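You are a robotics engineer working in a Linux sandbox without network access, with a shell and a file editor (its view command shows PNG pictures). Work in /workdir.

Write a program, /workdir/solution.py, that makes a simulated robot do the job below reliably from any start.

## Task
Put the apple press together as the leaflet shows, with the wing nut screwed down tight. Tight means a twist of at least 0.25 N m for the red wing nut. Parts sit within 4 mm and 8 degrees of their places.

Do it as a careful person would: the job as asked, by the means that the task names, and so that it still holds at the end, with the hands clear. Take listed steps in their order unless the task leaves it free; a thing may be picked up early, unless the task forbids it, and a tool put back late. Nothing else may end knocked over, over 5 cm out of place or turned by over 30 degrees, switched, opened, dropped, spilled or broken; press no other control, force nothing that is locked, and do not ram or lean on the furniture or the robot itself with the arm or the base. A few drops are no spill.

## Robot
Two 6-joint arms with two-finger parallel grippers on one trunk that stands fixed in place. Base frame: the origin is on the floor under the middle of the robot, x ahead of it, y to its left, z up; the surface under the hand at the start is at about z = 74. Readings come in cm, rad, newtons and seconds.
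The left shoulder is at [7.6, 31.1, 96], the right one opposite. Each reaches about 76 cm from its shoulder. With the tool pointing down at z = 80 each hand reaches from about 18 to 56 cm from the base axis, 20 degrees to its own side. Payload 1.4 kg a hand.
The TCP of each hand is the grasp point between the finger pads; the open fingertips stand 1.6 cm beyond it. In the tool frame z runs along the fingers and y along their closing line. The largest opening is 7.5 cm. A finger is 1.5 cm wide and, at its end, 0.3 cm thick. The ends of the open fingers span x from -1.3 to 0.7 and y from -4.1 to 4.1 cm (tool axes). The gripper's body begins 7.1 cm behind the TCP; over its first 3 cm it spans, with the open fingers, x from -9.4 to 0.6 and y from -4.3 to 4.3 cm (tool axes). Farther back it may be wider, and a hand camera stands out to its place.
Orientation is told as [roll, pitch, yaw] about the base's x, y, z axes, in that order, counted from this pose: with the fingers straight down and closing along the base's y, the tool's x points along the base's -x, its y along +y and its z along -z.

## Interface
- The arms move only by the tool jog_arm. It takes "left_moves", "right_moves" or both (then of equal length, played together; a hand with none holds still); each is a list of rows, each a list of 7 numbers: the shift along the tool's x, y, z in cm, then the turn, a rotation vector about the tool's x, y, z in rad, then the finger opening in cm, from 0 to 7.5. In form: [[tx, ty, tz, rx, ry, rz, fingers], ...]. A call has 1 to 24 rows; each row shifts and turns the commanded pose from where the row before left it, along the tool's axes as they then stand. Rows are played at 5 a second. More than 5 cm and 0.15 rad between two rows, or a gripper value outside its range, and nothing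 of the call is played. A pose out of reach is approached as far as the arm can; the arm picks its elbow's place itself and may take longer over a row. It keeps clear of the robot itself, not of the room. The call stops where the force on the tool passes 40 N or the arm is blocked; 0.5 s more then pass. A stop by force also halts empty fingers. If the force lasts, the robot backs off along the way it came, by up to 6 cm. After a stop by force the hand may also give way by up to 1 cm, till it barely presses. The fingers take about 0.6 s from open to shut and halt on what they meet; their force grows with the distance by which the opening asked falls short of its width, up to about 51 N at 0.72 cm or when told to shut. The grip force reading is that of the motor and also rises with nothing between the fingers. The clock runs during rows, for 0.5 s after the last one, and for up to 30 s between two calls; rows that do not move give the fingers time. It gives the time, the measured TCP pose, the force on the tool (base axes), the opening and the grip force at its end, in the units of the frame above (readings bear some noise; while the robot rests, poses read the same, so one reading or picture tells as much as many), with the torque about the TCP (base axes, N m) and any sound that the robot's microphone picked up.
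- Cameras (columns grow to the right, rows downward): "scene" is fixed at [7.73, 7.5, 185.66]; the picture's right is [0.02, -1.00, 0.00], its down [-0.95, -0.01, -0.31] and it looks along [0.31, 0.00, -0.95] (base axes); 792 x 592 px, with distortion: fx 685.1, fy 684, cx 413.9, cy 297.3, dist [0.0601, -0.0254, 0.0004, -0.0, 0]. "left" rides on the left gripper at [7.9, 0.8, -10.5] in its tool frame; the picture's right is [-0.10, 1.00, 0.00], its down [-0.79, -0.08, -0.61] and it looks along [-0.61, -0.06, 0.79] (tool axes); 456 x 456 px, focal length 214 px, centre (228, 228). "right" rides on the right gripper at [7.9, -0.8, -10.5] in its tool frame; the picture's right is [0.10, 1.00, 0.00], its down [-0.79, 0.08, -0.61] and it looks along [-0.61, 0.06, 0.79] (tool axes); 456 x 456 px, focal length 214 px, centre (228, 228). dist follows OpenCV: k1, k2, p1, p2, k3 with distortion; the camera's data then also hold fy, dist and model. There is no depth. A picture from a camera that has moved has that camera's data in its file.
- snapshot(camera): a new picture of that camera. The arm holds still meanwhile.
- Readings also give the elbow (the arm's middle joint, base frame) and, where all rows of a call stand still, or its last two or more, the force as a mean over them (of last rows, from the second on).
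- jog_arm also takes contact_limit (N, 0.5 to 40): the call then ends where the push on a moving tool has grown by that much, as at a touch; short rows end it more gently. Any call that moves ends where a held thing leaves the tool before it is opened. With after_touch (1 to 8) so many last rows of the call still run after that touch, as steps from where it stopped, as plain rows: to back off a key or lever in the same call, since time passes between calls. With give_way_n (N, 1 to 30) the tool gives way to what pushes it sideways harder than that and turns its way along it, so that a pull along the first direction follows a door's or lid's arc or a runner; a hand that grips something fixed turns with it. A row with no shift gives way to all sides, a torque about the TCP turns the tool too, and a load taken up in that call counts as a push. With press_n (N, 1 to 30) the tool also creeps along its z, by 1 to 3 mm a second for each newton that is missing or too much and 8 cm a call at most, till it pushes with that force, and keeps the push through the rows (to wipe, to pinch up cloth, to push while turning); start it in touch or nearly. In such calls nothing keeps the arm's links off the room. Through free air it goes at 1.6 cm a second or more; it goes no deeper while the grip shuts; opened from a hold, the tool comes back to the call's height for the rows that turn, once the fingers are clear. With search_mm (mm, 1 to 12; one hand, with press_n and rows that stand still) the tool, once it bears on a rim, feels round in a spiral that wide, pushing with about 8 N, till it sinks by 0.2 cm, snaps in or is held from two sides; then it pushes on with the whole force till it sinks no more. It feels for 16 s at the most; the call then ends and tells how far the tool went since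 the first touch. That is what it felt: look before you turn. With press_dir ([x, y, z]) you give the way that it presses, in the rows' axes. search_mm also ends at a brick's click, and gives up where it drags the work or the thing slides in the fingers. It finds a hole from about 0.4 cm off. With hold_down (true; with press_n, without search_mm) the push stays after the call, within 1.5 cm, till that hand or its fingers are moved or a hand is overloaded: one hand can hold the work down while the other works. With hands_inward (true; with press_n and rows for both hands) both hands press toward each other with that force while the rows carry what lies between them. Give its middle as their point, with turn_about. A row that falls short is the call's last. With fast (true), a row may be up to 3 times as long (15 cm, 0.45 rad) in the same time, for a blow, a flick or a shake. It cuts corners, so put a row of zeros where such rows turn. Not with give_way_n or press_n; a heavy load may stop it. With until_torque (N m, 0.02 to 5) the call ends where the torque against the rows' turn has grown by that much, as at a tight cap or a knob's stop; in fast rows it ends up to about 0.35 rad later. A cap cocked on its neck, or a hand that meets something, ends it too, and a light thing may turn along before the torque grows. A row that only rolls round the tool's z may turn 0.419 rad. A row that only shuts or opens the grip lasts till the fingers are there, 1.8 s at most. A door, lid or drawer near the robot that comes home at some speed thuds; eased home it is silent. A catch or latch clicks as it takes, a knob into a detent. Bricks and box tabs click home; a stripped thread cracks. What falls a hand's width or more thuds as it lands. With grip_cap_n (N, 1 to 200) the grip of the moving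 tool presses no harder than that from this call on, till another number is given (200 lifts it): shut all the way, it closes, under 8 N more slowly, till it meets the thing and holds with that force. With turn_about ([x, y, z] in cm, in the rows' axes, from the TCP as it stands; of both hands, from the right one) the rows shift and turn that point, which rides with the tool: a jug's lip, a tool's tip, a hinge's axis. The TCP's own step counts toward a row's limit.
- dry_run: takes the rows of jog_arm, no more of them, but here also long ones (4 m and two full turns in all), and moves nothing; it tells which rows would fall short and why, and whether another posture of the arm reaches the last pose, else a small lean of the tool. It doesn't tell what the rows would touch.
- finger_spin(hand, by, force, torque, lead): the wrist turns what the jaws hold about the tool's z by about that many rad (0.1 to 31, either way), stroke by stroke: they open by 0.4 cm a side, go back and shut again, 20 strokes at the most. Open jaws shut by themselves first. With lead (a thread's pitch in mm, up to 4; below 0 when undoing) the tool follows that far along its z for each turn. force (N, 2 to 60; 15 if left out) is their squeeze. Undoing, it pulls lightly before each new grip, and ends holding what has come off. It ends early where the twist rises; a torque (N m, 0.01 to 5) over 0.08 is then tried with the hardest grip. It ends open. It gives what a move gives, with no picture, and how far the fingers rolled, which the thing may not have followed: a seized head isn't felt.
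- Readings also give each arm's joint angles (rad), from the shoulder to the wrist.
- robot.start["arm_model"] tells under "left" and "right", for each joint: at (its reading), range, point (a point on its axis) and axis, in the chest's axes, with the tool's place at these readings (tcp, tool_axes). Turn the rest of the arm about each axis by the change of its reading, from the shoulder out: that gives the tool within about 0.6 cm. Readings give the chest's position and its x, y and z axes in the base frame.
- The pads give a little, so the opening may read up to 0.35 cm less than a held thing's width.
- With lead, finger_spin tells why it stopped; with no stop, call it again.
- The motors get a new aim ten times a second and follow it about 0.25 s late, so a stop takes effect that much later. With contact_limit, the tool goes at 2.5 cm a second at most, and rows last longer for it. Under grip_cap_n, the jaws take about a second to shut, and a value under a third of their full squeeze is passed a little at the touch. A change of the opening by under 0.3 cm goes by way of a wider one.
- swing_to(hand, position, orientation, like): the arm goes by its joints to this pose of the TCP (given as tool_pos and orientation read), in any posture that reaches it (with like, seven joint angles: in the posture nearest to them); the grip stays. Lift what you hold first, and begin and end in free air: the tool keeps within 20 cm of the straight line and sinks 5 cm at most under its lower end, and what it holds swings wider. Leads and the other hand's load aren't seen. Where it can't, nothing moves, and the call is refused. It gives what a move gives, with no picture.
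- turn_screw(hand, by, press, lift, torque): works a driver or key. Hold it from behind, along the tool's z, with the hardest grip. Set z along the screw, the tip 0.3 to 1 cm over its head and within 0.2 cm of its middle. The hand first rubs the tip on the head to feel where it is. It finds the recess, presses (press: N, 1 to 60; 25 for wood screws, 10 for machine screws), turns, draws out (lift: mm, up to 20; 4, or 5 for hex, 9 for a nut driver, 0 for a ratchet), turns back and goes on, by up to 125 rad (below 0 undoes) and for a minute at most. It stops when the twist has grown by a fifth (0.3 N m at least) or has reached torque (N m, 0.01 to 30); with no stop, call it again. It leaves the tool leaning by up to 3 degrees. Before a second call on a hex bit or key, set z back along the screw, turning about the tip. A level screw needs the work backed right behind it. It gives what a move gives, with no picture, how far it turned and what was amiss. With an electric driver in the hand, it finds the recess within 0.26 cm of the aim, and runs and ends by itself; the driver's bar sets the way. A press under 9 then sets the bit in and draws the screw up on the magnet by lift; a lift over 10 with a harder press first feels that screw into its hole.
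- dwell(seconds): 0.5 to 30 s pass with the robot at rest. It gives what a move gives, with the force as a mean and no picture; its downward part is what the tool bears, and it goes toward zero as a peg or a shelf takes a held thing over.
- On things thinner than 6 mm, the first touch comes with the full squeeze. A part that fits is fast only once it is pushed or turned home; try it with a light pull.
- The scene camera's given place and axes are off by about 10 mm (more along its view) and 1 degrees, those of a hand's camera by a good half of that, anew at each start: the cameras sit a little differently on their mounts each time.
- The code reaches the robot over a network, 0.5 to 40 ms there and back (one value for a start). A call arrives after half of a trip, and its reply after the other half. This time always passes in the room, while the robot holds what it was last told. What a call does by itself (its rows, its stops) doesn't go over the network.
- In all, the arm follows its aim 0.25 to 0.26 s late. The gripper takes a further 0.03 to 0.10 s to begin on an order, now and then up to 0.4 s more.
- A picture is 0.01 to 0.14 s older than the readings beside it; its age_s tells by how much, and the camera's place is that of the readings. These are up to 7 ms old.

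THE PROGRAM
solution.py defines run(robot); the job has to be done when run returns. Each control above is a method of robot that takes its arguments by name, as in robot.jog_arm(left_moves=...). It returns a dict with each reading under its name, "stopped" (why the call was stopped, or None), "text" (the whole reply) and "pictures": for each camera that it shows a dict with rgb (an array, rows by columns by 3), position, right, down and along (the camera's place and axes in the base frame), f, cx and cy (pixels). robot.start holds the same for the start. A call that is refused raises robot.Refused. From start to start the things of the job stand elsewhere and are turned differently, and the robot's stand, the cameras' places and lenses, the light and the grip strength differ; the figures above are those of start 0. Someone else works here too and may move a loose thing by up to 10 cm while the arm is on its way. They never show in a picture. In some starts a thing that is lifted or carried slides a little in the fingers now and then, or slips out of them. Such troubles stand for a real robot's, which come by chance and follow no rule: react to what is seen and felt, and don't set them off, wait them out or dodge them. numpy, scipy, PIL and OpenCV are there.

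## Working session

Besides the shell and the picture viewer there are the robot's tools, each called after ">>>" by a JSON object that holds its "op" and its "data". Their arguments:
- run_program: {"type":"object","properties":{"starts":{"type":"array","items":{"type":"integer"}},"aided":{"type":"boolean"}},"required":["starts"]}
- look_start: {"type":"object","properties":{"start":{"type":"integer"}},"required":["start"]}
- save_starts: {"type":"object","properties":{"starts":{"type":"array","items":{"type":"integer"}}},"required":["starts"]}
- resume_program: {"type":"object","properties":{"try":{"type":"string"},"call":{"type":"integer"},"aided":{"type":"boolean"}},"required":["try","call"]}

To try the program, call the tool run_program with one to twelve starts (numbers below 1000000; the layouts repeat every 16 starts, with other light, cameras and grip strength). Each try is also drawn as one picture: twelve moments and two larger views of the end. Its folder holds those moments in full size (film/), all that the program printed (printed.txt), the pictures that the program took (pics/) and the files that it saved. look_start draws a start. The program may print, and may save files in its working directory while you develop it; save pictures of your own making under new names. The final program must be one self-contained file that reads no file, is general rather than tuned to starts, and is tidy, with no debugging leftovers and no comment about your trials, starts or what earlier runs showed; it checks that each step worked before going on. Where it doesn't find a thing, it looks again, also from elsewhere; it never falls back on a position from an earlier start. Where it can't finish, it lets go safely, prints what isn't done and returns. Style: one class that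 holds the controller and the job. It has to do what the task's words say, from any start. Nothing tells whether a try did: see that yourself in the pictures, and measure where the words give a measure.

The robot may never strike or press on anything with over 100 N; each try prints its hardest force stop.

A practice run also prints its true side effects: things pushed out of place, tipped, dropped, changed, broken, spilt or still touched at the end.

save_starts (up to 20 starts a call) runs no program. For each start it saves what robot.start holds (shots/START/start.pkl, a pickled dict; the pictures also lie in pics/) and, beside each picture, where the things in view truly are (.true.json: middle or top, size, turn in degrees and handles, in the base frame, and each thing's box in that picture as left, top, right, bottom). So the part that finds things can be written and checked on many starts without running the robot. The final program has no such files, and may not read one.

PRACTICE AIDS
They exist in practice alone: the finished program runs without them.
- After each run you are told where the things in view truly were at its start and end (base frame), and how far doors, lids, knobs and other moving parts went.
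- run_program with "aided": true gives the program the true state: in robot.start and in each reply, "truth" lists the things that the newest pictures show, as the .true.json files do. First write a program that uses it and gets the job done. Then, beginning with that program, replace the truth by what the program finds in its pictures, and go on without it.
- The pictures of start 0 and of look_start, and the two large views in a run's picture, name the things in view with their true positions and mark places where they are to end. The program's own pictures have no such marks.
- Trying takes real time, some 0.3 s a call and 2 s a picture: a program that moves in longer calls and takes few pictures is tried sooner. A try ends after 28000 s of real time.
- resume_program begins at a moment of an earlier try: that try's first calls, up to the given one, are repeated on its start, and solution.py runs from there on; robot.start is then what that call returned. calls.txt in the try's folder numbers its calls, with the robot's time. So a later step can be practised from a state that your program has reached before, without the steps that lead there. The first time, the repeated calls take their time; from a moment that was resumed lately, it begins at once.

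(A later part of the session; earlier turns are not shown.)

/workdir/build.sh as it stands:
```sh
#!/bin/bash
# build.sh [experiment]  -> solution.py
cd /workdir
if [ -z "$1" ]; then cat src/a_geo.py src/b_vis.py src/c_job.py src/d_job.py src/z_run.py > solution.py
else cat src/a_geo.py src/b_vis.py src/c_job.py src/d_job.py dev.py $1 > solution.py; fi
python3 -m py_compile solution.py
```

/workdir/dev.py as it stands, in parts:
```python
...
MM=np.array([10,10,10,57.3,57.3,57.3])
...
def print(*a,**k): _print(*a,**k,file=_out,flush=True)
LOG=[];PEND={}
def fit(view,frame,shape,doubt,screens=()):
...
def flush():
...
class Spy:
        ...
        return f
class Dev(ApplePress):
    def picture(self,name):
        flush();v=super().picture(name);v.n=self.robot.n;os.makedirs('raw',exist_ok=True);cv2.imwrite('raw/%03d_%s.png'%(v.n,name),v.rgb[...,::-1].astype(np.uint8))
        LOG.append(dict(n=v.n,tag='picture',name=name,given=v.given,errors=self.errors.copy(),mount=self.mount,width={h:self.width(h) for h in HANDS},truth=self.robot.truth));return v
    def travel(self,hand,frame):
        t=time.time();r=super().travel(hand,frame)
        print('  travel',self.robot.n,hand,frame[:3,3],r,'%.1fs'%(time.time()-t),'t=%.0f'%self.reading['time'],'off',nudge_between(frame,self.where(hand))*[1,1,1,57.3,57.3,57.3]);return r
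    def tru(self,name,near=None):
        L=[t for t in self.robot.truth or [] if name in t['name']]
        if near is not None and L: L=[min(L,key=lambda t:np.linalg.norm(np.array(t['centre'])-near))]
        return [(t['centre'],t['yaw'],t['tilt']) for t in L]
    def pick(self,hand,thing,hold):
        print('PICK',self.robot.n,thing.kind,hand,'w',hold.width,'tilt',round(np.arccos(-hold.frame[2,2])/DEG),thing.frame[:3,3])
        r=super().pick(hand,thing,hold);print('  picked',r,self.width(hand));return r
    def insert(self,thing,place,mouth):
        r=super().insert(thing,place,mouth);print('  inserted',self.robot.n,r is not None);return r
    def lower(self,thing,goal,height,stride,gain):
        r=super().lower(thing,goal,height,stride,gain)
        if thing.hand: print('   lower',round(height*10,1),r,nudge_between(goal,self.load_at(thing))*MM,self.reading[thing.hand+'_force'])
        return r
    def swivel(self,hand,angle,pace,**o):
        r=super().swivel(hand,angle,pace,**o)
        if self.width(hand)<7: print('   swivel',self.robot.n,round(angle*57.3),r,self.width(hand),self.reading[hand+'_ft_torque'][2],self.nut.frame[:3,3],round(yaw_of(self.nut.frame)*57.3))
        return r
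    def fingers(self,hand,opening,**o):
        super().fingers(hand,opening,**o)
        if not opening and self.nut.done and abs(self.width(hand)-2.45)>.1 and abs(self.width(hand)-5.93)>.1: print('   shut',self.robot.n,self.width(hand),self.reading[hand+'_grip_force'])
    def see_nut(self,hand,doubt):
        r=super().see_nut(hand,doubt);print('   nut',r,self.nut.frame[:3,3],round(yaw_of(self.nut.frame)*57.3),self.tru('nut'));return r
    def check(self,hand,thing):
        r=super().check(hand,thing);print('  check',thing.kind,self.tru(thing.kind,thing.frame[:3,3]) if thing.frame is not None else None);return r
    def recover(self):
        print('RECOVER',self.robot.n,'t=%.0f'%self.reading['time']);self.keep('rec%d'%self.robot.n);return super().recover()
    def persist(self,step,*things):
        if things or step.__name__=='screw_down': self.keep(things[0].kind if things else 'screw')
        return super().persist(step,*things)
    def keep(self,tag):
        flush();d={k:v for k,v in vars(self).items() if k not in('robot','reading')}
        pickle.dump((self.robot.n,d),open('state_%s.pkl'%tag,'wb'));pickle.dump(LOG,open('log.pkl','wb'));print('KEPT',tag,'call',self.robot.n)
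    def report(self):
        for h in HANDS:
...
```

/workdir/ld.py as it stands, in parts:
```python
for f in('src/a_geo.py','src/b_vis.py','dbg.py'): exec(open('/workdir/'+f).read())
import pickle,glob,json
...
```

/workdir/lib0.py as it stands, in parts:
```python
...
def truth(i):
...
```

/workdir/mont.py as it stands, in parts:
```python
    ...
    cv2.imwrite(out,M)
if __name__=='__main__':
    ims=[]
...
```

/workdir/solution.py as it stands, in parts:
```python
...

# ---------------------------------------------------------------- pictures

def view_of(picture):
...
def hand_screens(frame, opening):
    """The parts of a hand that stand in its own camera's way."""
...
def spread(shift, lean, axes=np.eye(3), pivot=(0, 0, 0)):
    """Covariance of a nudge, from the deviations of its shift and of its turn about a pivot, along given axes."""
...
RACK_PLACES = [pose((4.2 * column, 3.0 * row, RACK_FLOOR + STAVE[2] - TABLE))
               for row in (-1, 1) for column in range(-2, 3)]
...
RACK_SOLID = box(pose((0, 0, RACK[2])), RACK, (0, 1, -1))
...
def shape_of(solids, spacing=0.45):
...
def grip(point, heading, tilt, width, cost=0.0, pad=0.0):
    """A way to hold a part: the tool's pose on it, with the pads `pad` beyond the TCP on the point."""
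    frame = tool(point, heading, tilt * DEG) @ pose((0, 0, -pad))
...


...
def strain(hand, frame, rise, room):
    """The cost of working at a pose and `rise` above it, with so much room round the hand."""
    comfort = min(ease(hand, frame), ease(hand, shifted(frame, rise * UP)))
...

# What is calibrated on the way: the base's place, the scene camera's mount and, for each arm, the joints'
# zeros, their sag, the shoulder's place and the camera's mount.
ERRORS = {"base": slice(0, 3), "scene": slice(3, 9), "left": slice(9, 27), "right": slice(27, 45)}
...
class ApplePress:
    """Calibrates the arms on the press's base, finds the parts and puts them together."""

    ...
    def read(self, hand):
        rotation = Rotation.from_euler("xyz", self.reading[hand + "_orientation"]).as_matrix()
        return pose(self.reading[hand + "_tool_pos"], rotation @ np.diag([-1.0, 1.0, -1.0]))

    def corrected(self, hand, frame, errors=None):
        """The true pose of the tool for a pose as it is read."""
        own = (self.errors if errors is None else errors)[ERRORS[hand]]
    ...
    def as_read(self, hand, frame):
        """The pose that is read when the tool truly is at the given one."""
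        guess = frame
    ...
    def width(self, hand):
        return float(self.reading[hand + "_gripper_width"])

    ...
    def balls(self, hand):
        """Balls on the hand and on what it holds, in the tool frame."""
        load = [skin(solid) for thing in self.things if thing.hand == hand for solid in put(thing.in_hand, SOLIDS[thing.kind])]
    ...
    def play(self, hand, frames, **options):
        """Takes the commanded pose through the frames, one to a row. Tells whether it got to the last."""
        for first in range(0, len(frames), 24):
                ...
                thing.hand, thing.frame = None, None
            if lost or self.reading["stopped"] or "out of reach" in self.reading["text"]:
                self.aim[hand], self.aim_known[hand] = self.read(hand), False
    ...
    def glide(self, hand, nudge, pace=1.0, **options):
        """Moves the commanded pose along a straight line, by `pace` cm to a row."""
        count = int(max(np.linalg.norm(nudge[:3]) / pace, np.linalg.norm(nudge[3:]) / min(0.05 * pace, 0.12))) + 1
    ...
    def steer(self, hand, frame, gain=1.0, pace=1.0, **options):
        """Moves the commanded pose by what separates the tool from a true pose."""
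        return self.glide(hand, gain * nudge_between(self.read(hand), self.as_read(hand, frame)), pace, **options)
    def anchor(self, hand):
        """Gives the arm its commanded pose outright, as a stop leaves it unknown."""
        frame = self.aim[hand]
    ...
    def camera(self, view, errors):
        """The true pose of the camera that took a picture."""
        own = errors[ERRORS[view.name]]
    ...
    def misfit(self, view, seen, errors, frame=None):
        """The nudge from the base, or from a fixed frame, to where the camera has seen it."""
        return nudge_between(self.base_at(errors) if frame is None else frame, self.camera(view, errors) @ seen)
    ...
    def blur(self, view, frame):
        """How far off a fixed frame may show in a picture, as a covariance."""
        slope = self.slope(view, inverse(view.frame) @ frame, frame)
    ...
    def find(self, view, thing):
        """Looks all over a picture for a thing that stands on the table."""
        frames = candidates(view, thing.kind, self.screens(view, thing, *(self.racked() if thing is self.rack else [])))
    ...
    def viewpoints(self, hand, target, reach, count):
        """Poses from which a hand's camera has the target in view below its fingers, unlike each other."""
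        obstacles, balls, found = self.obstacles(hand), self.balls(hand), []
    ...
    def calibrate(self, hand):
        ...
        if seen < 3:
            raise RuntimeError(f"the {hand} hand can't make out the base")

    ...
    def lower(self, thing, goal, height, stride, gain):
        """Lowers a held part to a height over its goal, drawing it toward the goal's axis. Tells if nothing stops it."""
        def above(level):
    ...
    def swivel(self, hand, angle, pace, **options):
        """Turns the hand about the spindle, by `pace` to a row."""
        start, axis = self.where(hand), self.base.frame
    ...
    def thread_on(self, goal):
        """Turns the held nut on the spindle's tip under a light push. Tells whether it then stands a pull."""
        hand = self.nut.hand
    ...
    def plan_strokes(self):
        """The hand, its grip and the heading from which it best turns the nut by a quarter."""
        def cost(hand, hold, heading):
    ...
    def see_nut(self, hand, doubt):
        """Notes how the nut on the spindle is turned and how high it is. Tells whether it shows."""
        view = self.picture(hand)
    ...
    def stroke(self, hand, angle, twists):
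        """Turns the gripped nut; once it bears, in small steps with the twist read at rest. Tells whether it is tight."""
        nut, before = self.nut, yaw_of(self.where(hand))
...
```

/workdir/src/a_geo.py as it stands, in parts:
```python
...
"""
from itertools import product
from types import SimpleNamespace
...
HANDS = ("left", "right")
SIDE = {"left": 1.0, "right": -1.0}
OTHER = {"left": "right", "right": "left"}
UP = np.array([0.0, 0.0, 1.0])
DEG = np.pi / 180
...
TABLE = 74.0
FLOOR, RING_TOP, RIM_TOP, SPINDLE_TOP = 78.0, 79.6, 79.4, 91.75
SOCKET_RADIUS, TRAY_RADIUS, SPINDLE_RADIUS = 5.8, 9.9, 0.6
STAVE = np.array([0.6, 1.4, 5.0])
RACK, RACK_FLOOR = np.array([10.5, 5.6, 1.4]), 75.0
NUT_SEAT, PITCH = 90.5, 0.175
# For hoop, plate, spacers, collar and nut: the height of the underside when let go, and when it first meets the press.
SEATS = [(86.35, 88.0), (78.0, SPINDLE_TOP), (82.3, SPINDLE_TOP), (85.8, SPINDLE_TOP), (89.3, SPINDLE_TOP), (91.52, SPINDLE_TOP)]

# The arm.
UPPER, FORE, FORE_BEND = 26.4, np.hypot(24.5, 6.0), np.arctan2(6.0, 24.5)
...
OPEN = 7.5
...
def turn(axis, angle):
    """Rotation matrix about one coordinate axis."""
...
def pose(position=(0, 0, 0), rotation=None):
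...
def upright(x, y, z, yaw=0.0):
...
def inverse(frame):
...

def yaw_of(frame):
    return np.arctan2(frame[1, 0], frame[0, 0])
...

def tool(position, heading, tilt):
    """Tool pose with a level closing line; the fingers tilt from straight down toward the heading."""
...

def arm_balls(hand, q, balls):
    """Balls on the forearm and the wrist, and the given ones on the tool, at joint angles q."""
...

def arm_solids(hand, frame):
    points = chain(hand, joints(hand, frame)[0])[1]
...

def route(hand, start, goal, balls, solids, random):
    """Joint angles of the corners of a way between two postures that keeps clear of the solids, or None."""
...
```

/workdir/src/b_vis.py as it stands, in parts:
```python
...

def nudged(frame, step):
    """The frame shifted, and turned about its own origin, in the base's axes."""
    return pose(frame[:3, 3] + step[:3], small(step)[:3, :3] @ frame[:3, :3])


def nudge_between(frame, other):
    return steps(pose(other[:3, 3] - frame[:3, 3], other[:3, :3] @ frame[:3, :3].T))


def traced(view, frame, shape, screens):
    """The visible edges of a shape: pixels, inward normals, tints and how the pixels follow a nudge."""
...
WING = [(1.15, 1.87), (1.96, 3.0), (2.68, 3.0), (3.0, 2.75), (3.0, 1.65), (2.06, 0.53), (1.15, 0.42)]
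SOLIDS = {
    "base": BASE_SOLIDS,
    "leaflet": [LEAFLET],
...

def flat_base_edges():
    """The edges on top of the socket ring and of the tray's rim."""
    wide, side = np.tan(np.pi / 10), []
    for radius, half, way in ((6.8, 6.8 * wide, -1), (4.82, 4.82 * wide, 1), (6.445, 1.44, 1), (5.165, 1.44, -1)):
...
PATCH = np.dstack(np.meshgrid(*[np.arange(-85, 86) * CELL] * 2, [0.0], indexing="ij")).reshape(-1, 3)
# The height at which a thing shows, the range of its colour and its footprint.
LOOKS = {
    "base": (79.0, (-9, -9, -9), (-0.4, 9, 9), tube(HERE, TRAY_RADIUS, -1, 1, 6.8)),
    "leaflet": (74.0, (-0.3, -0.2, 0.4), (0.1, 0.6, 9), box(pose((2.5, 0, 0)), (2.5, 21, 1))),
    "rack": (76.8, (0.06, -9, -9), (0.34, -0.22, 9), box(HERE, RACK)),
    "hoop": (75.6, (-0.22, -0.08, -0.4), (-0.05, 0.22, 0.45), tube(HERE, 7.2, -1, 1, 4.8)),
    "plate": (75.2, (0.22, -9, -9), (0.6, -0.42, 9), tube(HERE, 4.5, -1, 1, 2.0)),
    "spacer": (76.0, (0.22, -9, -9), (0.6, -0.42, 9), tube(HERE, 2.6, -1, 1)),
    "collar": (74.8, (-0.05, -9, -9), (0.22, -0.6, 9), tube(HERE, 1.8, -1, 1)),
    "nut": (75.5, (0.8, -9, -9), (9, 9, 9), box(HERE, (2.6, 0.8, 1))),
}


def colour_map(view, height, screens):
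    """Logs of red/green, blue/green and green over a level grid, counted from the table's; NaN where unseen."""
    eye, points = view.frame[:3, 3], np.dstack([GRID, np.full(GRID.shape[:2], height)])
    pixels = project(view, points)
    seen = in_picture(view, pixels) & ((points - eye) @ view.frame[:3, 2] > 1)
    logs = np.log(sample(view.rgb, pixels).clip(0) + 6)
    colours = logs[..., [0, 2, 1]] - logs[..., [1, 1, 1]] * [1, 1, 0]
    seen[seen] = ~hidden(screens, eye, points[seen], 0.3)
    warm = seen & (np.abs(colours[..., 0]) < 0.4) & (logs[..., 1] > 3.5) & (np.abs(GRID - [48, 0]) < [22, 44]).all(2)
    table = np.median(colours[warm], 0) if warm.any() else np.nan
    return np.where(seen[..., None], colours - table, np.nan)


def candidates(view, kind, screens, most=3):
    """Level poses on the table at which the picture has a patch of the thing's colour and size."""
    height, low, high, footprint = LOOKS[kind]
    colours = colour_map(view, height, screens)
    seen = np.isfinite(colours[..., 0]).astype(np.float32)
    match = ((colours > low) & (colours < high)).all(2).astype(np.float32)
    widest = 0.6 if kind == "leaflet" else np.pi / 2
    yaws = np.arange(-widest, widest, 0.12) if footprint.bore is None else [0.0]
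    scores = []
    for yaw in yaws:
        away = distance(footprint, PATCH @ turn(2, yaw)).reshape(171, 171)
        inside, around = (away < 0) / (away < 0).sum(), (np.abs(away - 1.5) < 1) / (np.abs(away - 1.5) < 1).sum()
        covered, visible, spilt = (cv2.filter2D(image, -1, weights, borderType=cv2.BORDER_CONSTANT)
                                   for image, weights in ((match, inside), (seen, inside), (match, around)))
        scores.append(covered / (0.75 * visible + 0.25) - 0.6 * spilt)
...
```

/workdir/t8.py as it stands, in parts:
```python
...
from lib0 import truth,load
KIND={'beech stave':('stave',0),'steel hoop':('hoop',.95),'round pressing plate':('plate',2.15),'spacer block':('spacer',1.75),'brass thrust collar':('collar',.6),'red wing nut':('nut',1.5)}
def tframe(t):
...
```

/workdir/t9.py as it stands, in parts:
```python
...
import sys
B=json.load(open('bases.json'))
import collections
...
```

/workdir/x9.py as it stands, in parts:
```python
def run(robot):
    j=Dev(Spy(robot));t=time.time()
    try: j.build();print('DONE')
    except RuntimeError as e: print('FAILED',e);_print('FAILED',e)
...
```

```bash
cd /workdir; cp -r src src_v1; python3 - <<'P'
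s=open('src/a_geo.py').read()
# constants
old=s[s.index("# For hoop, plate, spacers"):s.index("# The arm.")]
s=s.replace(old,"\n")
s=s.replace('''def yaw_of(frame):''','''def nudged(frame, step):
    """The frame shifted, and turned about its own origin, in the base's axes."""
    return pose(frame[:3, 3] + step[:3], small(step)[:3, :3] @ frame[:3, :3])


def nudge_between(frame, other):
    return steps(pose(other[:3, 3] - frame[:3, 3], other[:3, :3] @ frame[:3, :3].T))


def yaw_of(frame):''')
s=s.replace('''def tool(position, heading, tilt):''','''def bearing(hand, point):
    """The direction of a point from the arm's shoulder."""
    return np.arctan2(point[1] - 30.0 * SIDE[hand], point[0] - 6.0)


def tool(position, heading, tilt):''')
old=s[s.index("def arm_balls(hand, q, balls):"):s.index("def arm_solids")]
s=s.replace(old,'''def arm_balls(hand, frame, balls):
    """Balls on the forearm and the wrist, and the given ones on the tool, for a pose of the tool."""
    _, elbow, wrist, motor = chain(hand, joints(hand, frame)[0])[1]
    links = np.vstack([np.linspace(elbow, wrist, 6), np.linspace(wrist, motor, 3)])
    return np.vstack([placed(frame, balls), np.c_[links, np.full(len(links), 4.0)]])


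''')
s=s[:s.index("def route(")]+'''def route(hand, start, goal, balls, solids, lowly, random):
    """The corners of a way of the tool that keeps clear of the solids, or None. `lowly` is the cost of going high."""
    def room(frame):
        return gap(arm_balls(hand, frame, balls), solids, 5.0)

    def spare(frame):
        if ease(hand, frame) < least:
            return -1.0
        needed = [own + 0.25 * max(0, np.linalg.norm(frame[:3, 3] - end) - 1) for end, own in ends]
        return room(frame) - min(2.5, *needed)

    def clear(first, second):
        change = nudge_between(first, second)
        length, part = np.linalg.norm(change[:3]) + 20 * np.linalg.norm(change[3:]) + 1e-6, 0.0
        while part < 1:
            left = spare(nudged(first, part * change))
            if left < 0:
                return False
            part += max(left, 0.7) / length
        return True

    ends = [(frame[:3, 3], room(frame) - 0.15) for frame in (start, goal)]
    least = min(0, ease(hand, start), ease(hand, goal)) - 0.1
    low, postures = min(start[2, 3], goal[2, 3]), [joints(hand, frame)[0] for frame in (start, goal)]
    line = [nudged(start, part * nudge_between(start, goal)) for part in np.linspace(0, 1, 6)]
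    fresh = [shifted(frame, (low + height - frame[2, 3]) * UP) for frame in line for height in (2.5, 6, 10, 14, 18, 23)]
    fresh += [shifted(frame, height * UP) for frame in (start, goal) for height in (1.5, 4)]
    fresh += [forward(hand, q) for q in np.linspace(*postures, 5)[1:-1]]
    corners, verdicts = [start, goal], {}
    for width in (0.2, 0.4, 0.7, 1.0):
        corners += [frame for frame in fresh if spare(frame) > 0]
        points = np.array(corners)[:, :3, 3]
        turns = Rotation.from_matrix(np.array(corners)[:, :3, :3]).as_quat()
        lengths = np.linalg.norm(points[:, None] - points, axis=2) + 30 * np.arccos(np.minimum(np.abs(turns @ turns.T), 1))
        lengths = 1 + lengths * (1 + lowly * np.maximum((points[:, 2:] + points[:, 2]) / 2 - low, 0))
        for _ in range(200):
            for (a, b), verdict in verdicts.items():
                lengths[a, b] = lengths[b, a] = lengths[a, b] if verdict else np.inf
            before, way = dijkstra(lengths, indices=1, return_predecessors=True)[1], [0]
            if before[0] < 0:
                break
            while way[-1] != 1:
                way.append(before[way[-1]])
            for leg in zip(way, way[1:]):
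                if leg not in verdicts:
                    verdicts[leg] = clear(*(corners[k] for k in leg))
                if not verdicts[leg]:
                    break
            else:
                return [corners[k] for k in way]
        drawn = postures[0] + random.uniform(-0.1, 1.1, (50, 1)) * (postures[1] - postures[0])
        fresh = [forward(hand, q) for q in drawn + width * random.standard_normal((50, 6))]
    return None


def paced(corners):
    """Poses along a way, one to a row, closer together near its ends."""
    legs = [nudge_between(first, second) for first, second in zip(corners, corners[1:])]
    marks = np.cumsum([0] + [max(np.linalg.norm(leg[:3]) / 2.6, np.linalg.norm(leg[3:]) / 0.085, 1e-3) for leg in legs])
    rows = np.arange(1, int(marks[-1]) + 6)
    strides = np.minimum(np.minimum(rows, rows[::-1]), 4)
    parts = np.interp(marks[-1] * strides.cumsum() / strides.sum(), marks, np.arange(len(marks))) * (1 - 1e-9)
    return [nudged(corners[int(part)], part % 1 * legs[int(part)]) for part in parts]
'''
open('src/a_geo.py','w').write(s)

s=open('src/b_vis.py').read()
old=s[s.index("def nudged(frame, step):"):s.index("def traced(")]
s=s.replace(old,"")
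s=s.replace('''

def flat_base_edges():''','''SKINS = {kind: np.vstack([skin(solid) for solid in solids]) for kind, solids in SOLIDS.items() if kind not in FIXTURES}
# What turns a part into itself: about its axis, and end for end.
TURNS = {kind: HALF_TURNS if kind in ("stave", "nut") else ALL_TURNS for kind in SKINS}
FLIPS = {kind: pose(2 * SOLIDS[kind][0].frame[:3, 3], turn(0, np.pi)) for kind in ("stave", "spacer", "collar")}


def place(kind, frame, mouth, play=0.4):
    """Where a part goes, in the base's frame, the height over it at which it enters, and how far off it may sit."""
    return SimpleNamespace(kind=kind, frame=frame, mouth=mouth, play=play)


PLACES = [place("stave", socket, RING_TOP - FLOOR, 0.5) for socket in SOCKETS]
PLACES += [place("hoop", pose((0, 0, 86.35 - RING_TOP)), 1.65, 0.2)]
PLACES += [place(kind, pose((0, 0, seat - RING_TOP)), SPINDLE_TOP - seat)
           for kind, seat in (("plate", FLOOR), ("spacer", 82.3), ("spacer", 85.8), ("collar", 89.3), ("nut", NUT_START))]


def flat_base_edges():''')
s=s.replace('''SOLIDS = {
    "base"''','''FIXTURES = ("base", "leaflet", "rack")
SOLIDS = {
    "base"''')
s=s[:s.index("# The height at which a thing shows")]+'''# The height at which a thing shows, the range of its colour and its footprint.
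LOOKS = {
    "base": (79.0, (-9, -9, -9), (-0.4, 9, 9), tube(HERE, TRAY_RADIUS, -1, 1, 6.8)),
    "leaflet": (74.0, (-0.3, -0.2, 0.4), (0.1, 0.6, 9), box(pose((2.5, 0, 0)), (2.5, 21, 1))),
    "rack": (76.8, (0.06, -9, -9), (0.34, -0.22, 9), box(HERE, RACK)),
    "stave": (75.0, (0.04, -0.75, -0.3), (0.24, -0.14, 9), box(HERE, (4.5, 1.2, 1))),
    "hoop": (75.6, (-0.22, -0.08, -0.4), (-0.05, 0.22, 0.45), tube(HERE, 7.2, -1, 1, 4.8)),
    "plate": (75.2, (0.22, -9, -9), (0.6, -0.3, 9), tube(HERE, 4.5, -1, 1, 2.0)),
    "spacer": (76.0, (0.22, -9, -9), (0.6, -0.3, 9), tube(HERE, 2.6, -1, 1)),
    "collar": (74.8, (-0.05, -9, -9), (0.24, -0.35, 9), tube(HERE, 1.8, -1, 1)),
    "nut": (75.5, (0.8, -9, -9), (9, 9, 9), box(HERE, (2.6, 0.8, 1))),
}


def colour_map(view, kind, screens, grounds=()):
    """Over a level grid: 1 where the picture has a thing's colour, -1 where it hasn't and 0 where it is screened.

    Colours are logs of red/green, blue/green and green, counted from the table's. The thing may lie on the grounds.
    """
    height, low, high, _ = LOOKS[kind]
    eye, points = view.frame[:3, 3], np.dstack([GRID, np.full(GRID.shape[:2], height)])
    pixels = project(view, points)
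    seen = in_picture(view, pixels) & ((points - eye) @ view.frame[:3, 2] > 1)
    logs = np.log(sample(view.rgb, pixels).clip(0) + 6)
    colours = logs[..., [0, 2, 1]] - logs[..., [1, 1, 1]] * [1, 1, 0]
    seen[seen] = ~hidden(screens, eye, points[seen], 0.3)
    bare = seen & (np.abs(colours[..., 0]) < 0.4) & (logs[..., 1] > 3.5) & (np.abs(GRID - [48, 0]) < [22, 44]).all(2)
    bare[bare] = ~hidden(grounds, eye, points[bare], 0.3)
    colours -= np.median(colours[bare], 0) if bare.any() else np.nan
    return (seen * np.where(((colours > low) & (colours < high)).all(2), 1, -1)).astype(np.float32)


def candidates(colours, kind, most=3):
    """Level poses at which a colour map has a patch of the thing's size."""
    height, _, _, footprint = LOOKS[kind]
    seen, match = np.abs(colours), np.maximum(colours, 0)
    widest = 0.6 if kind == "leaflet" else np.pi / 2
    yaws = np.arange(-widest, widest, 0.12) if footprint.bore is None else [0.0]
    scores = []
    for yaw in yaws:
        away = distance(footprint, PATCH @ turn(2, yaw)).reshape(171, 171)
        inside, around = (away < 0) / (away < 0).sum(), (np.abs(away - 1.5) < 1) / (np.abs(away - 1.5) < 1).sum()
        covered, visible, spilt = (cv2.filter2D(image, -1, weights, borderType=cv2.BORDER_CONSTANT)
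                                   for image, weights in ((match, inside), (seen, inside), (match, around)))
        scores.append(covered / (0.75 * visible + 0.25) - 0.6 * spilt)
    score, turned, found = np.max(scores, 0), np.argmax(scores, 0), []
    while len(found) < most and score.max() > 0.25:
        at = np.unravel_index(score.argmax(), score.shape)
        found.append(upright(*GRID[at], height, yaws[turned[at]]))
        score[np.linalg.norm(GRID - GRID[at], axis=2) < footprint.half[:2].max() + 1] = 0
    return found


def on_table(view, frame, height):
    """The level pose at a height that shows where the frame does."""
    eye = view.frame[:3, 3]
    ray = frame[:3, 3] - eye
    return upright(*(eye + ray * (height - eye[2]) / ray[2]), yaw_of(frame))


def attitudes(kind):
    """Rotations, about 20 degrees apart, in which a part may come to rest; the first is upright."""
    steepest = 2 if kind == "hoop" else 4 if kind in FLIPS else 8
    spins = np.arange(6) * np.pi / 6 if TURNS[kind] is HALF_TURNS else [0.0]
    return [turn(2, yaw) @ turn(1, lean) @ turn(2, spin) for lean in np.arange(steepest + 1) * np.pi / 8
            for yaw in np.linspace(0, 2 * np.pi, int(17.5 * np.sin(lean)) + 1, endpoint=False) for spin in spins]


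def rested(balls, eye, point, solids):
    """Where the balls' origin lies on the line of sight to a point when they rest on the first solid in that line."""
    ray, spot = (point - eye) / np.linalg.norm(point - eye), eye
    for _ in range(60):
        free = gap(np.r_[spot, 0][None], solids, 20.0)
        if free < 0.1:
            break
        spot = spot + free * ray
    for _ in range(60):
        free = gap(balls + np.r_[spot, 0], solids)
        if free > -0.1:
            break
        spot = spot - max(-free, 0.2) * ray
    return spot


def guesses(view, colours, kind, point, solids, most=10):
    """Poses on the solids, near the line of sight to a point, in which a part best covers its colour; one is upright."""
    eye, middle = view.frame[:3, 3], SKINS[kind][:, :3].mean(0)
    cells = point + PATCH.reshape(171, 171, 3)[45:-45, 45:-45]
    around = sample(colours, (cells[..., 1::-1] - GRID[0, 0, ::-1]) / CELL)
    found = []
    for attitude in attitudes(kind):
        frame = pose(-attitude @ middle, attitude)
        spot = rested(placed(frame, SKINS[kind][::2]), eye, point, solids)
        shadow = hidden(put(shifted(frame, spot), SOLIDS[kind]), eye, cells.reshape(-1, 3), 0.0).reshape(81, 81)
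        score = cv2.filter2D(around, -1, shadow.astype(np.float32), borderType=cv2.BORDER_CONSTANT)[30:-30, 30:-30]
        best = cells[30:-30, 30:-30][np.unravel_index(score.argmax(), score.shape)]
        found.append((score.max() - 0.015 * shadow.sum() * (spot[2] - TABLE), frame, best))
    chosen = found[:1] + sorted(found[1:], key=lambda guess: -guess[0])[:most]
    return [shifted(frame, rested(placed(frame, SKINS[kind]), eye, best, solids)) for _, frame, best in chosen]
'''
open('src/b_vis.py','w').write(s)
s=open('src/a_geo.py').read()
s=s.replace("NUT_SEAT, PITCH = 90.5, 0.175","NUT_START, NUT_SEAT, PITCH = 91.52, 90.5, 0.175")
open('src/a_geo.py','w').write(s)
P
sed -n 18,34p src/a_geo.py
```

```text
DEG = np.pi / 180

# The press. Heights hold for a table top at TABLE.
TABLE = 74.0
FLOOR, RING_TOP, RIM_TOP, SPINDLE_TOP = 78.0, 79.6, 79.4, 91.75
SOCKET_RADIUS, TRAY_RADIUS, SPINDLE_RADIUS = 5.8, 9.9, 0.6
STAVE = np.array([0.6, 1.4, 5.0])
RACK, RACK_FLOOR = np.array([10.5, 5.6, 1.4]), 75.0
NUT_START, NUT_SEAT, PITCH = 91.52, 90.5, 0.175

# The arm.
UPPER, FORE, FORE_BEND = 26.4, np.hypot(24.5, 6.0), np.arctan2(6.0, 24.5)
JOINT_LOW = np.array([-2.5, -1.536, 0.24, -1.536, -1.536, -2.059])
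JOINT_HIGH = np.array([2.5, 2.059, 3.054, 1.536, 1.536, 2.059])
OPEN = 7.5
```

```bash
cd /workdir; cat > src/c_job.py <<'P'


# ---------------------------------------------------------------- grips

FURNITURE = [box(pose((55, 0, TABLE - 5)), (45, 70, 5)), box(pose((3, 0, 86.3)), (12, 41, 3))]


def grip(point, heading, tilt, width, cost=0.0, pad=0.0):
    """A way to hold a part: the tool's pose on it, with the pads `pad` beyond the TCP on the point."""
    frame = tool(point, heading, tilt * DEG) @ pose((0, 0, -pad))
    return SimpleNamespace(frame=frame, width=width, cost=cost + ((min(tilt, 75) - 25) / 25) ** 2)


def low_grips(point, heading, width):
    """Grips from the side, for a part that has fallen over."""
    return [grip(point, heading, tilt, width, 10 * pad - 4, pad) for tilt in range(45, 141, 10) for pad in (0.6, 1.3, 1.6)]


GRIPS = {
    "stave": [grip((0, 0, 4.3), 0, tilt, 2.8, 0.5) for tilt in range(10, 76, 5)]
             + [grip((0, -back, 4.3), np.pi / 2, tilt, 1.2, back) for tilt in range(10, 76, 5) for back in (0, 0.5)],
    "hoop": [grip((0, side * 5.9, 1.25), 0, tilt, 2.4, pad=0.7) for tilt in range(5, 56, 5) for side in (1, -1)],
    "plate": [grip((0, 0, 3.2), 0, tilt, 4.0, pad=0.7) for tilt in range(10, 66, 5)],
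    "spacer": [grip((0, 0, 2.3), 0, tilt, 5.2, pad=0.7) for tilt in range(10, 66, 5)],
    "collar": [grip((0, 0, 0.95), 0, tilt, 3.6, pad=1.1) for tilt in range(10, 61, 5)],
    "nut": [grip((0, 0, 1.3), askew * DEG, tilt, 2.5, abs(askew) / 5, 0.7)
            for tilt in range(10, 61, 5) for askew in (0, -15, 15)],
}
LOW_GRIPS = {
    "stave": [hold for z in (3.8, 1.0) for hold in low_grips((0, 0, z), 0, 2.8) + low_grips((0, 0, z), np.pi / 2, 1.2)],
    "hoop": [grip((6.0, 0, 1.25), np.pi / 2 + askew, tilt, 2.4, 2, 0.7) for tilt in (-30, -15, 0) for askew in (0, np.pi)],
    "plate": low_grips((0, 0, 3.2), 0, 4.0),
    "spacer": low_grips((0, 0, 2.0), 0, 5.2),
    "collar": low_grips((0, 0, 0.7), 0, 3.6),
    "nut": low_grips((0, 0, 2.1), np.pi / 2, 5.95) + low_grips((0, 0, 1.0), 0, 2.5),
}
STROKE_GRIPS = [grip((0, 0, 1.3), 0, tilt, 2.5, pad=0.7) for tilt in range(20, 71, 5)]
# Offsets, ahead and sideways, at which a part is tried in turn.
TRIES = 0.13 * np.array([(0, 0), (0, 0), (1, 0), (-1, 0), (2, 0), (-2, 0), (0, 1), (0, -1), (3, 0), (-3, 0)])
# How much of the tool's error each step of a descent takes back: in free air, and once the part is guided.
FREELY, GUIDED = np.full(6, 0.6), 0.2 * np.array([1, 1, 0, 1, 1, 1])
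FIRST_TURN, TIGHT = 30 * DEG, 0.45
NO_WAY, DEAD_END = SimpleNamespace(cost=np.inf), 1000.0


def strain(hand, frame, rise, room):
    """The cost of working at a pose and `rise` above it, with so much room round the hand."""
    comfort = ease(hand, frame)
    comfort = comfort if comfort < 0 else min(comfort, ease(hand, shifted(frame, rise * UP)))
    if comfort < 0:
        return np.inf
    room = room() if callable(room) else room
    twist = 1 - frame[:3, 1] @ turn(2, bearing(hand, frame[:3, 3]))[:, 1]
    return np.where(room > 0.1, 4 * max(0, 1 - comfort) ** 2 + 8 * np.maximum(0, 0.8 - room) ** 2 + 0.3 * twist, np.inf)


def room_at(frame, opening, solids):
    return gap(placed(frame, hand_balls(opening)), solids, 1.0)


# ---------------------------------------------------------------- controller and job

# What is calibrated on the way: the base's place, the scene camera's mount and, for each arm, the joints'
# zeros, their sag, the shoulder's place and the camera's mount.
ERRORS = {"base": slice(0, 3), "scene": slice(3, 9), "left": slice(9, 27), "right": slice(27, 45)}
DEVIATIONS = np.repeat([2.0, 0.1, 1.0, 0.015] + 2 * [0.03, 0.0003, 0.25, 0.45, 0.01], [2, 1, 3, 3] + 2 * [6, 3, 3, 3, 3])
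UNMODELLED = spread(0.08, 0.003)


class ApplePress:
    """Calibrates the arms on the press's base, finds the parts and puts them together."""

    def __init__(self, robot):
        self.robot, self.reading = robot, robot.start
        self.random = np.random.default_rng(0)
        self.aim = {hand: self.read(hand) for hand in HANDS}
        self.aim_known = dict.fromkeys(HANDS, False)
        self.opening = dict.fromkeys(HANDS, OPEN)
        self.mount = {hand: inverse(self.read(hand)) @ view_of(robot.start["pictures"][hand]).given for hand in HANDS}
        self.errors, self.doubt, self.sightings = np.zeros(len(DEVIATIONS)), np.diag(DEVIATIONS**2), []
        self.first_base, self.tabletop = HERE, None
        self.things = [SimpleNamespace(kind=kind, frame=None, last=None, slot=None, place=None, hand=None)
                       for kind in [*FIXTURES, *(target.kind for target in PLACES)]]
        self.base, self.leaflet, self.rack = self.things[:3]
        self.parts, self.nut = self.things[3:], self.things[-1]
        for stave, slot in zip(self.parts, RACK_PLACES):
            stave.slot = slot
        self.misses, self.tight = Counter(), False

    # ------------------------------------------------------------ where the hands and things are

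    def read(self, hand):
        rotation = Rotation.from_euler("xyz", self.reading[hand + "_orientation"]).as_matrix()
        return pose(self.reading[hand + "_tool_pos"], rotation @ np.diag([-1.0, 1.0, -1.0]))

    def corrected(self, hand, frame, errors=None):
        """The true pose of the tool for a pose as it is read."""
        own = (self.errors if errors is None else errors)[ERRORS[hand]]
        q = joints(hand, frame)[0]
        levers = (carry(frame, (-3, 0, -10)) - chain(hand, q)[1][:3]) @ turn(2, q[0])[:, 0] - [35, 20, 8]
        return shifted(forward(hand, q + own[:6] + np.r_[0, own[6:9] * levers, 0, 0]), own[9:12])

    def as_read(self, hand, frame):
        """The pose that is read when the tool truly is at the given one."""
        guess = frame
        for _ in range(4):
            guess = guess @ inverse(self.corrected(hand, guess)) @ frame
        return guess

    def where(self, hand):
        return self.corrected(hand, self.read(hand))

    def width(self, hand):
        return float(self.reading[hand + "_gripper_width"])

    def pose_of(self, thing):
        return self.where(thing.hand) @ thing.in_hand if thing.hand else thing.frame

    def solids(self, *without):
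        """The things as solids, as far as it is known where they are."""
        return [solid for thing in self.things if thing.frame is not None and all(thing is not other for other in without)
                for solid in put(self.pose_of(thing), SOLIDS[thing.kind])]

    def arms(self, but=None):
        return [solid for hand in HANDS if hand != but for solid in arm_solids(hand, self.where(hand))]

    def load(self, hand):
        return [thing for thing in self.parts if thing.hand == hand]

    def obstacles(self, hand):
        return FURNITURE + self.solids(*self.load(hand)) + self.arms(hand)

    def balls(self, hand):
        """Balls on the hand and on what it holds, in the tool frame."""
        load = [placed(thing.in_hand, SKINS[thing.kind]) for thing in self.load(hand)]
        return np.vstack([hand_balls(max(self.width(hand), self.opening[hand]))] + load)

    def racked(self):
        return [thing for thing in self.parts if thing.slot is not None]

    def loose(self, kind):
        return [thing for thing in self.parts if thing.kind == kind and thing.place is None]

    def open_places(self):
        """The numbers of the places that may be filled next."""
        free = sorted(set(range(len(PLACES))) - {thing.place for thing in self.parts})
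        return [number for number in free if number < len(SOCKETS)] or free[:1]

    def note(self, thing, frame):
        """Notes where a thing is; None where it is lost."""
        if thing.frame is not None:
            thing.last = self.pose_of(thing)[:3, 3]
        thing.frame, thing.hand, thing.place = frame, None, None
        if thing is self.rack:
            for stave in self.racked():
                stave.frame = None if frame is None else frame @ stave.slot

    def judge(self, thing):
        """Tells, and notes, whether a part sits in one of the places that are next."""
        for number in self.open_places():
            target = PLACES[number]
            off = carry(inverse(self.base.frame @ target.frame), thing.frame[:3, 3])
            low, high = (NUT_SEAT - NUT_START - 0.2, 0.1) if thing is self.nut else (-0.5, 0.4)
            if target.kind == thing.kind and np.hypot(*off[:2]) < target.play and low < off[2] < high \
                    and lean_of(thing.frame) < 0.1:
                thing.place = number
                if thing is not self.nut:
                    thing.frame = self.base.frame @ target.frame
        return thing.place is not None

    # ------------------------------------------------------------ moving

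    def play(self, hand, frames, **options):
        """Takes the commanded pose through the frames, one to a row. Tells whether it got to the last."""
        for first in range(0, len(frames), 24):
            part = frames[first:first + 24]
            rows = [[*map(float, steps(inverse(before) @ after)), float(self.opening[hand])]
                    for before, after in zip([self.aim[hand]] + part, part)]
            self.reading = self.robot.jog_arm(**{hand + "_moves": rows}, **options)
            lost = [thing for thing in self.load(hand)
                    if self.width(hand) < thing.width - 0.5 or "left the tool" in self.reading["text"]]
            for thing in lost:
                self.note(thing, None)
            if lost or self.reading["stopped"] or "out of reach" in self.reading["text"]:
                self.aim[hand], self.aim_known[hand] = self.read(hand), False
                return False
            self.aim[hand] = part[-1]
        return True

    def glide(self, hand, nudge, pace=1.0, **options):
        """Moves the commanded pose along a straight line, by `pace` cm to a row."""
        count = int(max(np.linalg.norm(nudge[:3]) / pace, np.linalg.norm(nudge[3:]) / min(0.05 * pace, 0.12))) + 1
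        frames = [nudged(self.aim[hand], np.asarray(nudge) * k / count) for k in range(1, count + 1)]
        return self.play(hand, frames + frames[-1:], **options)

    def steer(self, hand, frame, gain=1.0, pace=1.0, **options):
        """Moves the commanded pose by what separates the tool from a true pose."""
        return self.glide(hand, gain * nudge_between(self.read(hand), self.as_read(hand, frame)), pace, **options)

    def rise(self, hand, height, pace=1.0, **options):
        return self.steer(hand, shifted(self.where(hand), height * UP), 1.0, pace, **options)

    def anchor(self, hand):
        """Gives the arm its commanded pose outright, as a stop leaves it unknown."""
        frame = self.aim[hand]
        angles = Rotation.from_matrix(frame[:3, :3] @ np.diag([-1.0, 1.0, -1.0])).as_euler("xyz")
        try:
            self.reading = self.robot.swing_to(hand=hand, position=frame[:3, 3].tolist(), orientation=angles.tolist())
            self.aim_known[hand] = True
        except self.robot.Refused:
            self.aim[hand] = self.read(hand)

    def travel(self, hand, frame):
        """Goes through free air to a true pose, keeping low with a load. Tells whether it got there."""
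        if not self.aim_known[hand]:
            self.anchor(hand)
        corners = route(hand, self.corrected(hand, self.aim[hand]), frame, self.balls(hand), self.obstacles(hand),
                        0.15 * len(self.load(hand)), self.random)
        if corners is None:
            return False
        frames = paced([self.aim[hand]] + [self.as_read(hand, corner) for corner in corners[1:]])
        return self.play(hand, frames + frames[-1:])

    def fingers(self, hand, opening):
        self.opening[hand] = float(np.clip(opening, 0, OPEN))
        self.play(hand, 3 * [self.aim[hand]])

    def park(self, hand):
        frame = tool((24, 47 * SIDE[hand], 104), 0.7 * SIDE[hand], 15 * DEG)
        for _ in range(3):
            if np.linalg.norm(nudge_between(self.where(hand), frame)) < 3 or self.travel(hand, frame):
                return
            self.rise(hand, 3.0, contact_limit=15)

    # ------------------------------------------------------------ seeing

    def camera(self, view, errors):
        """The true pose of the camera that took a picture."""
        own = errors[ERRORS[view.name]]
        if view.name == "scene":
            return view.given @ small(own)
        mount = self.mount[view.name]
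        return self.corrected(view.name, view.given @ inverse(mount), errors) @ mount @ small(own[12:])

    def picture(self, name):
        view = view_of(self.robot.snapshot(camera=name)["pictures"][name])
        view.name = name
        view.frame = self.camera(view, self.errors)
        return view

    def tool_in(self, view):
        return self.corrected(view.name, view.given @ inverse(self.mount[view.name]))

    def screens(self, view, *without):
        """What may stand in the way of a camera that has just taken a picture."""
        own = [] if view.name == "scene" else hand_screens(self.tool_in(view), self.width(view.name))
        return self.solids(*without) + self.arms(view.name) + own

    def base_at(self, errors):
        x, y, yaw = errors[ERRORS["base"]]
        return nudged(self.first_base, np.array([x, y, 0, 0, 0, yaw]))

    def misfit(self, view, seen, errors, frame=None):
        """The nudge from the base, or from a fixed frame, to where the camera has seen it."""
        return nudge_between(self.base_at(errors) if frame is None else frame, self.camera(view, errors) @ seen)

    def slope(self, view, seen, frame=None):
        slope, here = np.zeros((6, len(self.errors))), self.misfit(view, seen, self.errors, frame)
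        for k in np.r_[ERRORS["base"], ERRORS[view.name]]:
            errors = self.errors + 1e-3 * DEVIATIONS * (np.arange(len(self.errors)) == k)
            slope[:, k] = (self.misfit(view, seen, errors, frame) - here) / (1e-3 * DEVIATIONS[k])
        return slope

    def blur(self, view, frame):
        """How far off a fixed frame may show in a picture, as a covariance."""
        slope = self.slope(view, inverse(view.frame) @ frame, frame)
        return slope @ self.doubt @ slope.T + UNMODELLED

    def learn(self, view, found):
        """Brings the calibration in line with one more sighting of the base."""
        seen = inverse(view.frame) @ found.frame
        self.sightings.append((SimpleNamespace(name=view.name, given=view.given), seen, self.slope(view, seen),
                               np.linalg.inv(found.doubt + UNMODELLED)))
        for attempt in range(5):
            firmness, pull = np.diag(DEVIATIONS**-2), -self.errors / DEVIATIONS**2
            for old, old_seen, slope, weight in self.sightings:
                misfit = self.misfit(old, old_seen, self.errors)
                weight = weight / (1 + (misfit @ weight @ misfit / 25 if attempt > 1 else 0))
                firmness, pull = firmness + slope.T @ weight @ slope, pull - slope.T @ weight @ misfit
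            self.doubt = np.linalg.inv(firmness)
            self.errors = self.errors + self.doubt @ pull
        self.base.frame, view.frame = self.base_at(self.errors), self.camera(view, self.errors)

    def see_base(self, view, pressing=False):
        """The base's pose as a picture has it, or None. Pressing bends the arm, so nothing is learnt then."""
        slope = self.slope(view, inverse(view.frame) @ self.base.frame)
        found = fit(view, self.base.frame, base_shape, slope @ self.doubt @ slope.T + (12 if pressing else 2) * UNMODELLED,
                    self.screens(view, self.base))
        if found.share < 0.5 or found.count < 50:
            return None
        seen = inverse(view.frame) @ found.frame
        if not pressing and found.share > 0.55:
            self.learn(view, found)
        return view.frame @ seen

    def shape(self, thing):
        if thing is self.rack:
            return shape_of([RACK_SOLID] + [box(stave.slot, STAVE) for stave in self.racked()], 0.6)
        return base_shape if thing is self.base else shape_of(SOLIDS[thing.kind], 0.9 if thing is self.leaflet else 0.3)

    def fit_thing(self, view, thing, frame, doubt):
        screens = self.screens(view, thing, *(self.racked() if thing is self.rack else []))
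        found = fit(view, frame, self.shape(thing), doubt + self.blur(view, frame), screens)
        found.good = found.share > (0.43 if thing is self.rack else 0.52) and found.count > 25
        return found

    def viewpoints(self, hand, target, reach, count):
        """Poses from which a hand's camera has the target in view below its fingers, unlike each other."""
        obstacles, balls, found = FURNITURE + self.solids(), self.balls(hand), []
        for _ in range(1500):
            frame = tool((0, 0, 0), bearing(hand, target) + self.random.uniform(-1, 1), self.random.uniform(5, 55) * DEG)
            eye = frame @ self.mount[hand]
            sight = eye[:3, :3] @ [self.random.uniform(-0.2, 0.2), -0.36, 0.93]
            frame = shifted(frame, target - self.random.uniform(*reach) * sight - eye[:3, 3])
            if ease(hand, frame) > 0.6 and gap(arm_balls(hand, frame, balls), obstacles, 5) > 4 \
                    and not hidden(obstacles, carry(frame, self.mount[hand][:3, 3]), (target - 2 * sight)[None])[0]:
                found.append(frame)
            if len(found) == 40:
                break
        postures = np.array([joints(hand, frame)[0] for frame in found]).reshape(-1, 6)
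        apart, chosen = np.linalg.norm(postures - postures.sum(0) / max(len(found), 1), axis=1), []
        for _ in range(min(count, len(found))):
            best = apart.argmax() if chosen else apart.argmin()
            chosen.append(found[best])
            fresh = np.linalg.norm(postures - postures[best], axis=1)
            apart = np.minimum(apart, fresh) if len(chosen) > 1 else fresh
        return chosen

    def looks(self, target, reach, count):
        """Yields pictures of a target by the hands' cameras, the nearer hand's first."""
        for hand in sorted(HANDS, key=lambda hand: -SIDE[hand] * target[1]):
            for frame in self.viewpoints(hand, target, reach, count):
                self.park(OTHER[hand])
                self.fingers(hand, OPEN)
                if self.travel(hand, frame):
                    yield self.picture(hand)

    def outlooks(self, near=None):
        """Yields pictures of the table: the scene camera's, then the hands' of a point near by and of all the rest."""
        for hand in HANDS:
            self.park(hand)
        yield self.picture("scene")
        for x, y in ([] if near is None else [near[:2]]) + [(48, 22), (48, -22), (36, 0), (64, 22), (64, -22), (62, 0)]:
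            yield from self.looks(np.array([x, y, RING_TOP]), (30, 42), 1)

    # ------------------------------------------------------------ finding

    def find(self, view, thing):
        """Looks all over a picture for a thing that stands on the table."""
        screens = self.screens(view, thing, *(self.racked() if thing is self.rack else []))
        height = RING_TOP if thing is self.base else TABLE
        turns = HALF_TURNS if thing is self.rack and len(self.racked()) < len(SOCKETS) else [HERE]
        fits = [self.fit_thing(view, thing, upright(*spot[:2, 3], height, yaw_of(spot)) @ turned,
                               spread((0.6, 0.6, 0.05), (0.003, 0.003, 0.1)))
                for spot in candidates(colour_map(view, thing.kind, screens), thing.kind) for turned in turns]
        found = max([found for found in fits if found.good], key=lambda found: found.merit, default=None)
        if found:
            self.note(thing, on_table(view, found.frame, height))

    def survey(self, *things):
        """Looks round till the base, the leaflet and the rack are found; finds on the way what it can of the things."""
        for view in self.outlooks():
            if self.base.frame is None:
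                self.find(view, self.base)
                if self.base.frame is None:
                    continue
                self.first_base = self.base.frame
            self.see_base(view)
            for thing in [self.leaflet, self.rack, *things]:
                if thing.frame is None:
                    self.find(view, thing)
            if self.leaflet.frame is not None and self.rack.frame is not None:
                return
        raise RuntimeError("the base, the leaflet or the rack is nowhere to be seen")

    def patches(self, view, thing):
        """A picture's map of a part's colour, the points where that shows unexplained, and what a part may lie on there."""
        grounds = [other for other in self.things if other.kind in ("base", "hoop", "rack" * (thing.kind == "stave"))]
        bearing_solids = self.solids(*[other for other in self.parts if other.place is None and other.kind != "hoop"])
        colours = colour_map(view, thing.kind, self.screens(view, *grounds), bearing_solids)
        return colours, [spot[:3, 3] for spot in candidates(colours, thing.kind, 4)], FURNITURE[:1] + bearing_solids

    def identify(self, thing, spot):
        """Looks closely at a spot, from two sides at least. Tells whether the part is there, and notes how it lies."""
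        tracks, blanks = [], 0
        for view in self.looks(spot, (19, 26), 3):
            fits = [(old.merit, self.fit_thing(view, thing, old.frame, 4 * old.doubt + spread(0.15, 0.02))) for old in tracks]
            fits = [(merit + found.merit, found.frame) for merit, found in fits if found.good]
            if fits:
                frame = max(fits, key=lambda found: found[0])[1]
                frame = frame @ FLIPS.get(thing.kind, HERE) if frame[2, 2] < 0 else frame
                height = TABLE - SKINS[thing.kind][:, 2].min()
                stands = lean_of(frame) < 0.12 and abs(frame[2, 3] - height) < 0.5
                self.note(thing, on_table(view, frame, height) if stands else frame)
                return True
            colours, points, ground = self.patches(view, thing)
            expected = on_table(view, pose(spot), LOOKS[thing.kind][0])[:3, 3]
            point = next((point for point in points if np.linalg.norm(point - expected) < 5), expected)
            fits = [self.fit_thing(view, thing, frame, spread(0.5, 0.13))
                    for frame in guesses(view, colours, thing.kind, point, ground)]
            tracks = sorted([found for found in fits if found.good] + tracks, key=lambda found: -found.merit)[:6]
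            blanks += not tracks
            if blanks == 2:
                break
        return False

    def hunt(self, thing):
        """Looks for a lost part, however it may lie: where its colour shows, and where it last was."""
        last, tried = self.base.frame[:3, 3] if thing.last is None else thing.last, []
        for view in self.outlooks(last):
            _, points, ground = self.patches(view, thing)
            spots = [rested(np.zeros((1, 4)), view.frame[:3, 3], point, ground) + 0.8 * UP for point in points]
            for spot in sorted(spots, key=lambda spot: np.linalg.norm((spot - last)[:2]) > 25) \
                    + [rested(np.zeros((1, 4)), last + 3 * UP, last, ground) + 0.8 * UP]:
                if all(np.linalg.norm(spot - old) > 3 for old in tried):
                    tried.append(spot)
                    if self.identify(thing, spot):
                        self.judge(thing)
                        return
        raise RuntimeError(f"a {thing.kind} is nowhere to be seen")

    def calibrate(self, hand):
        seen = 0
        for frame in self.viewpoints(hand, self.base.frame[:3, 3], (19, 30), 12):
            if seen < 6 and self.travel(hand, frame):
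                seen += self.see_base(self.picture(hand)) is not None
        self.park(hand)
        if seen < 3:
            raise RuntimeError(f"the {hand} hand can't make out the base")

    def begin(self):
        """Finds the things and calibrates both arms."""
        for hand in HANDS:
            here = self.read(hand)
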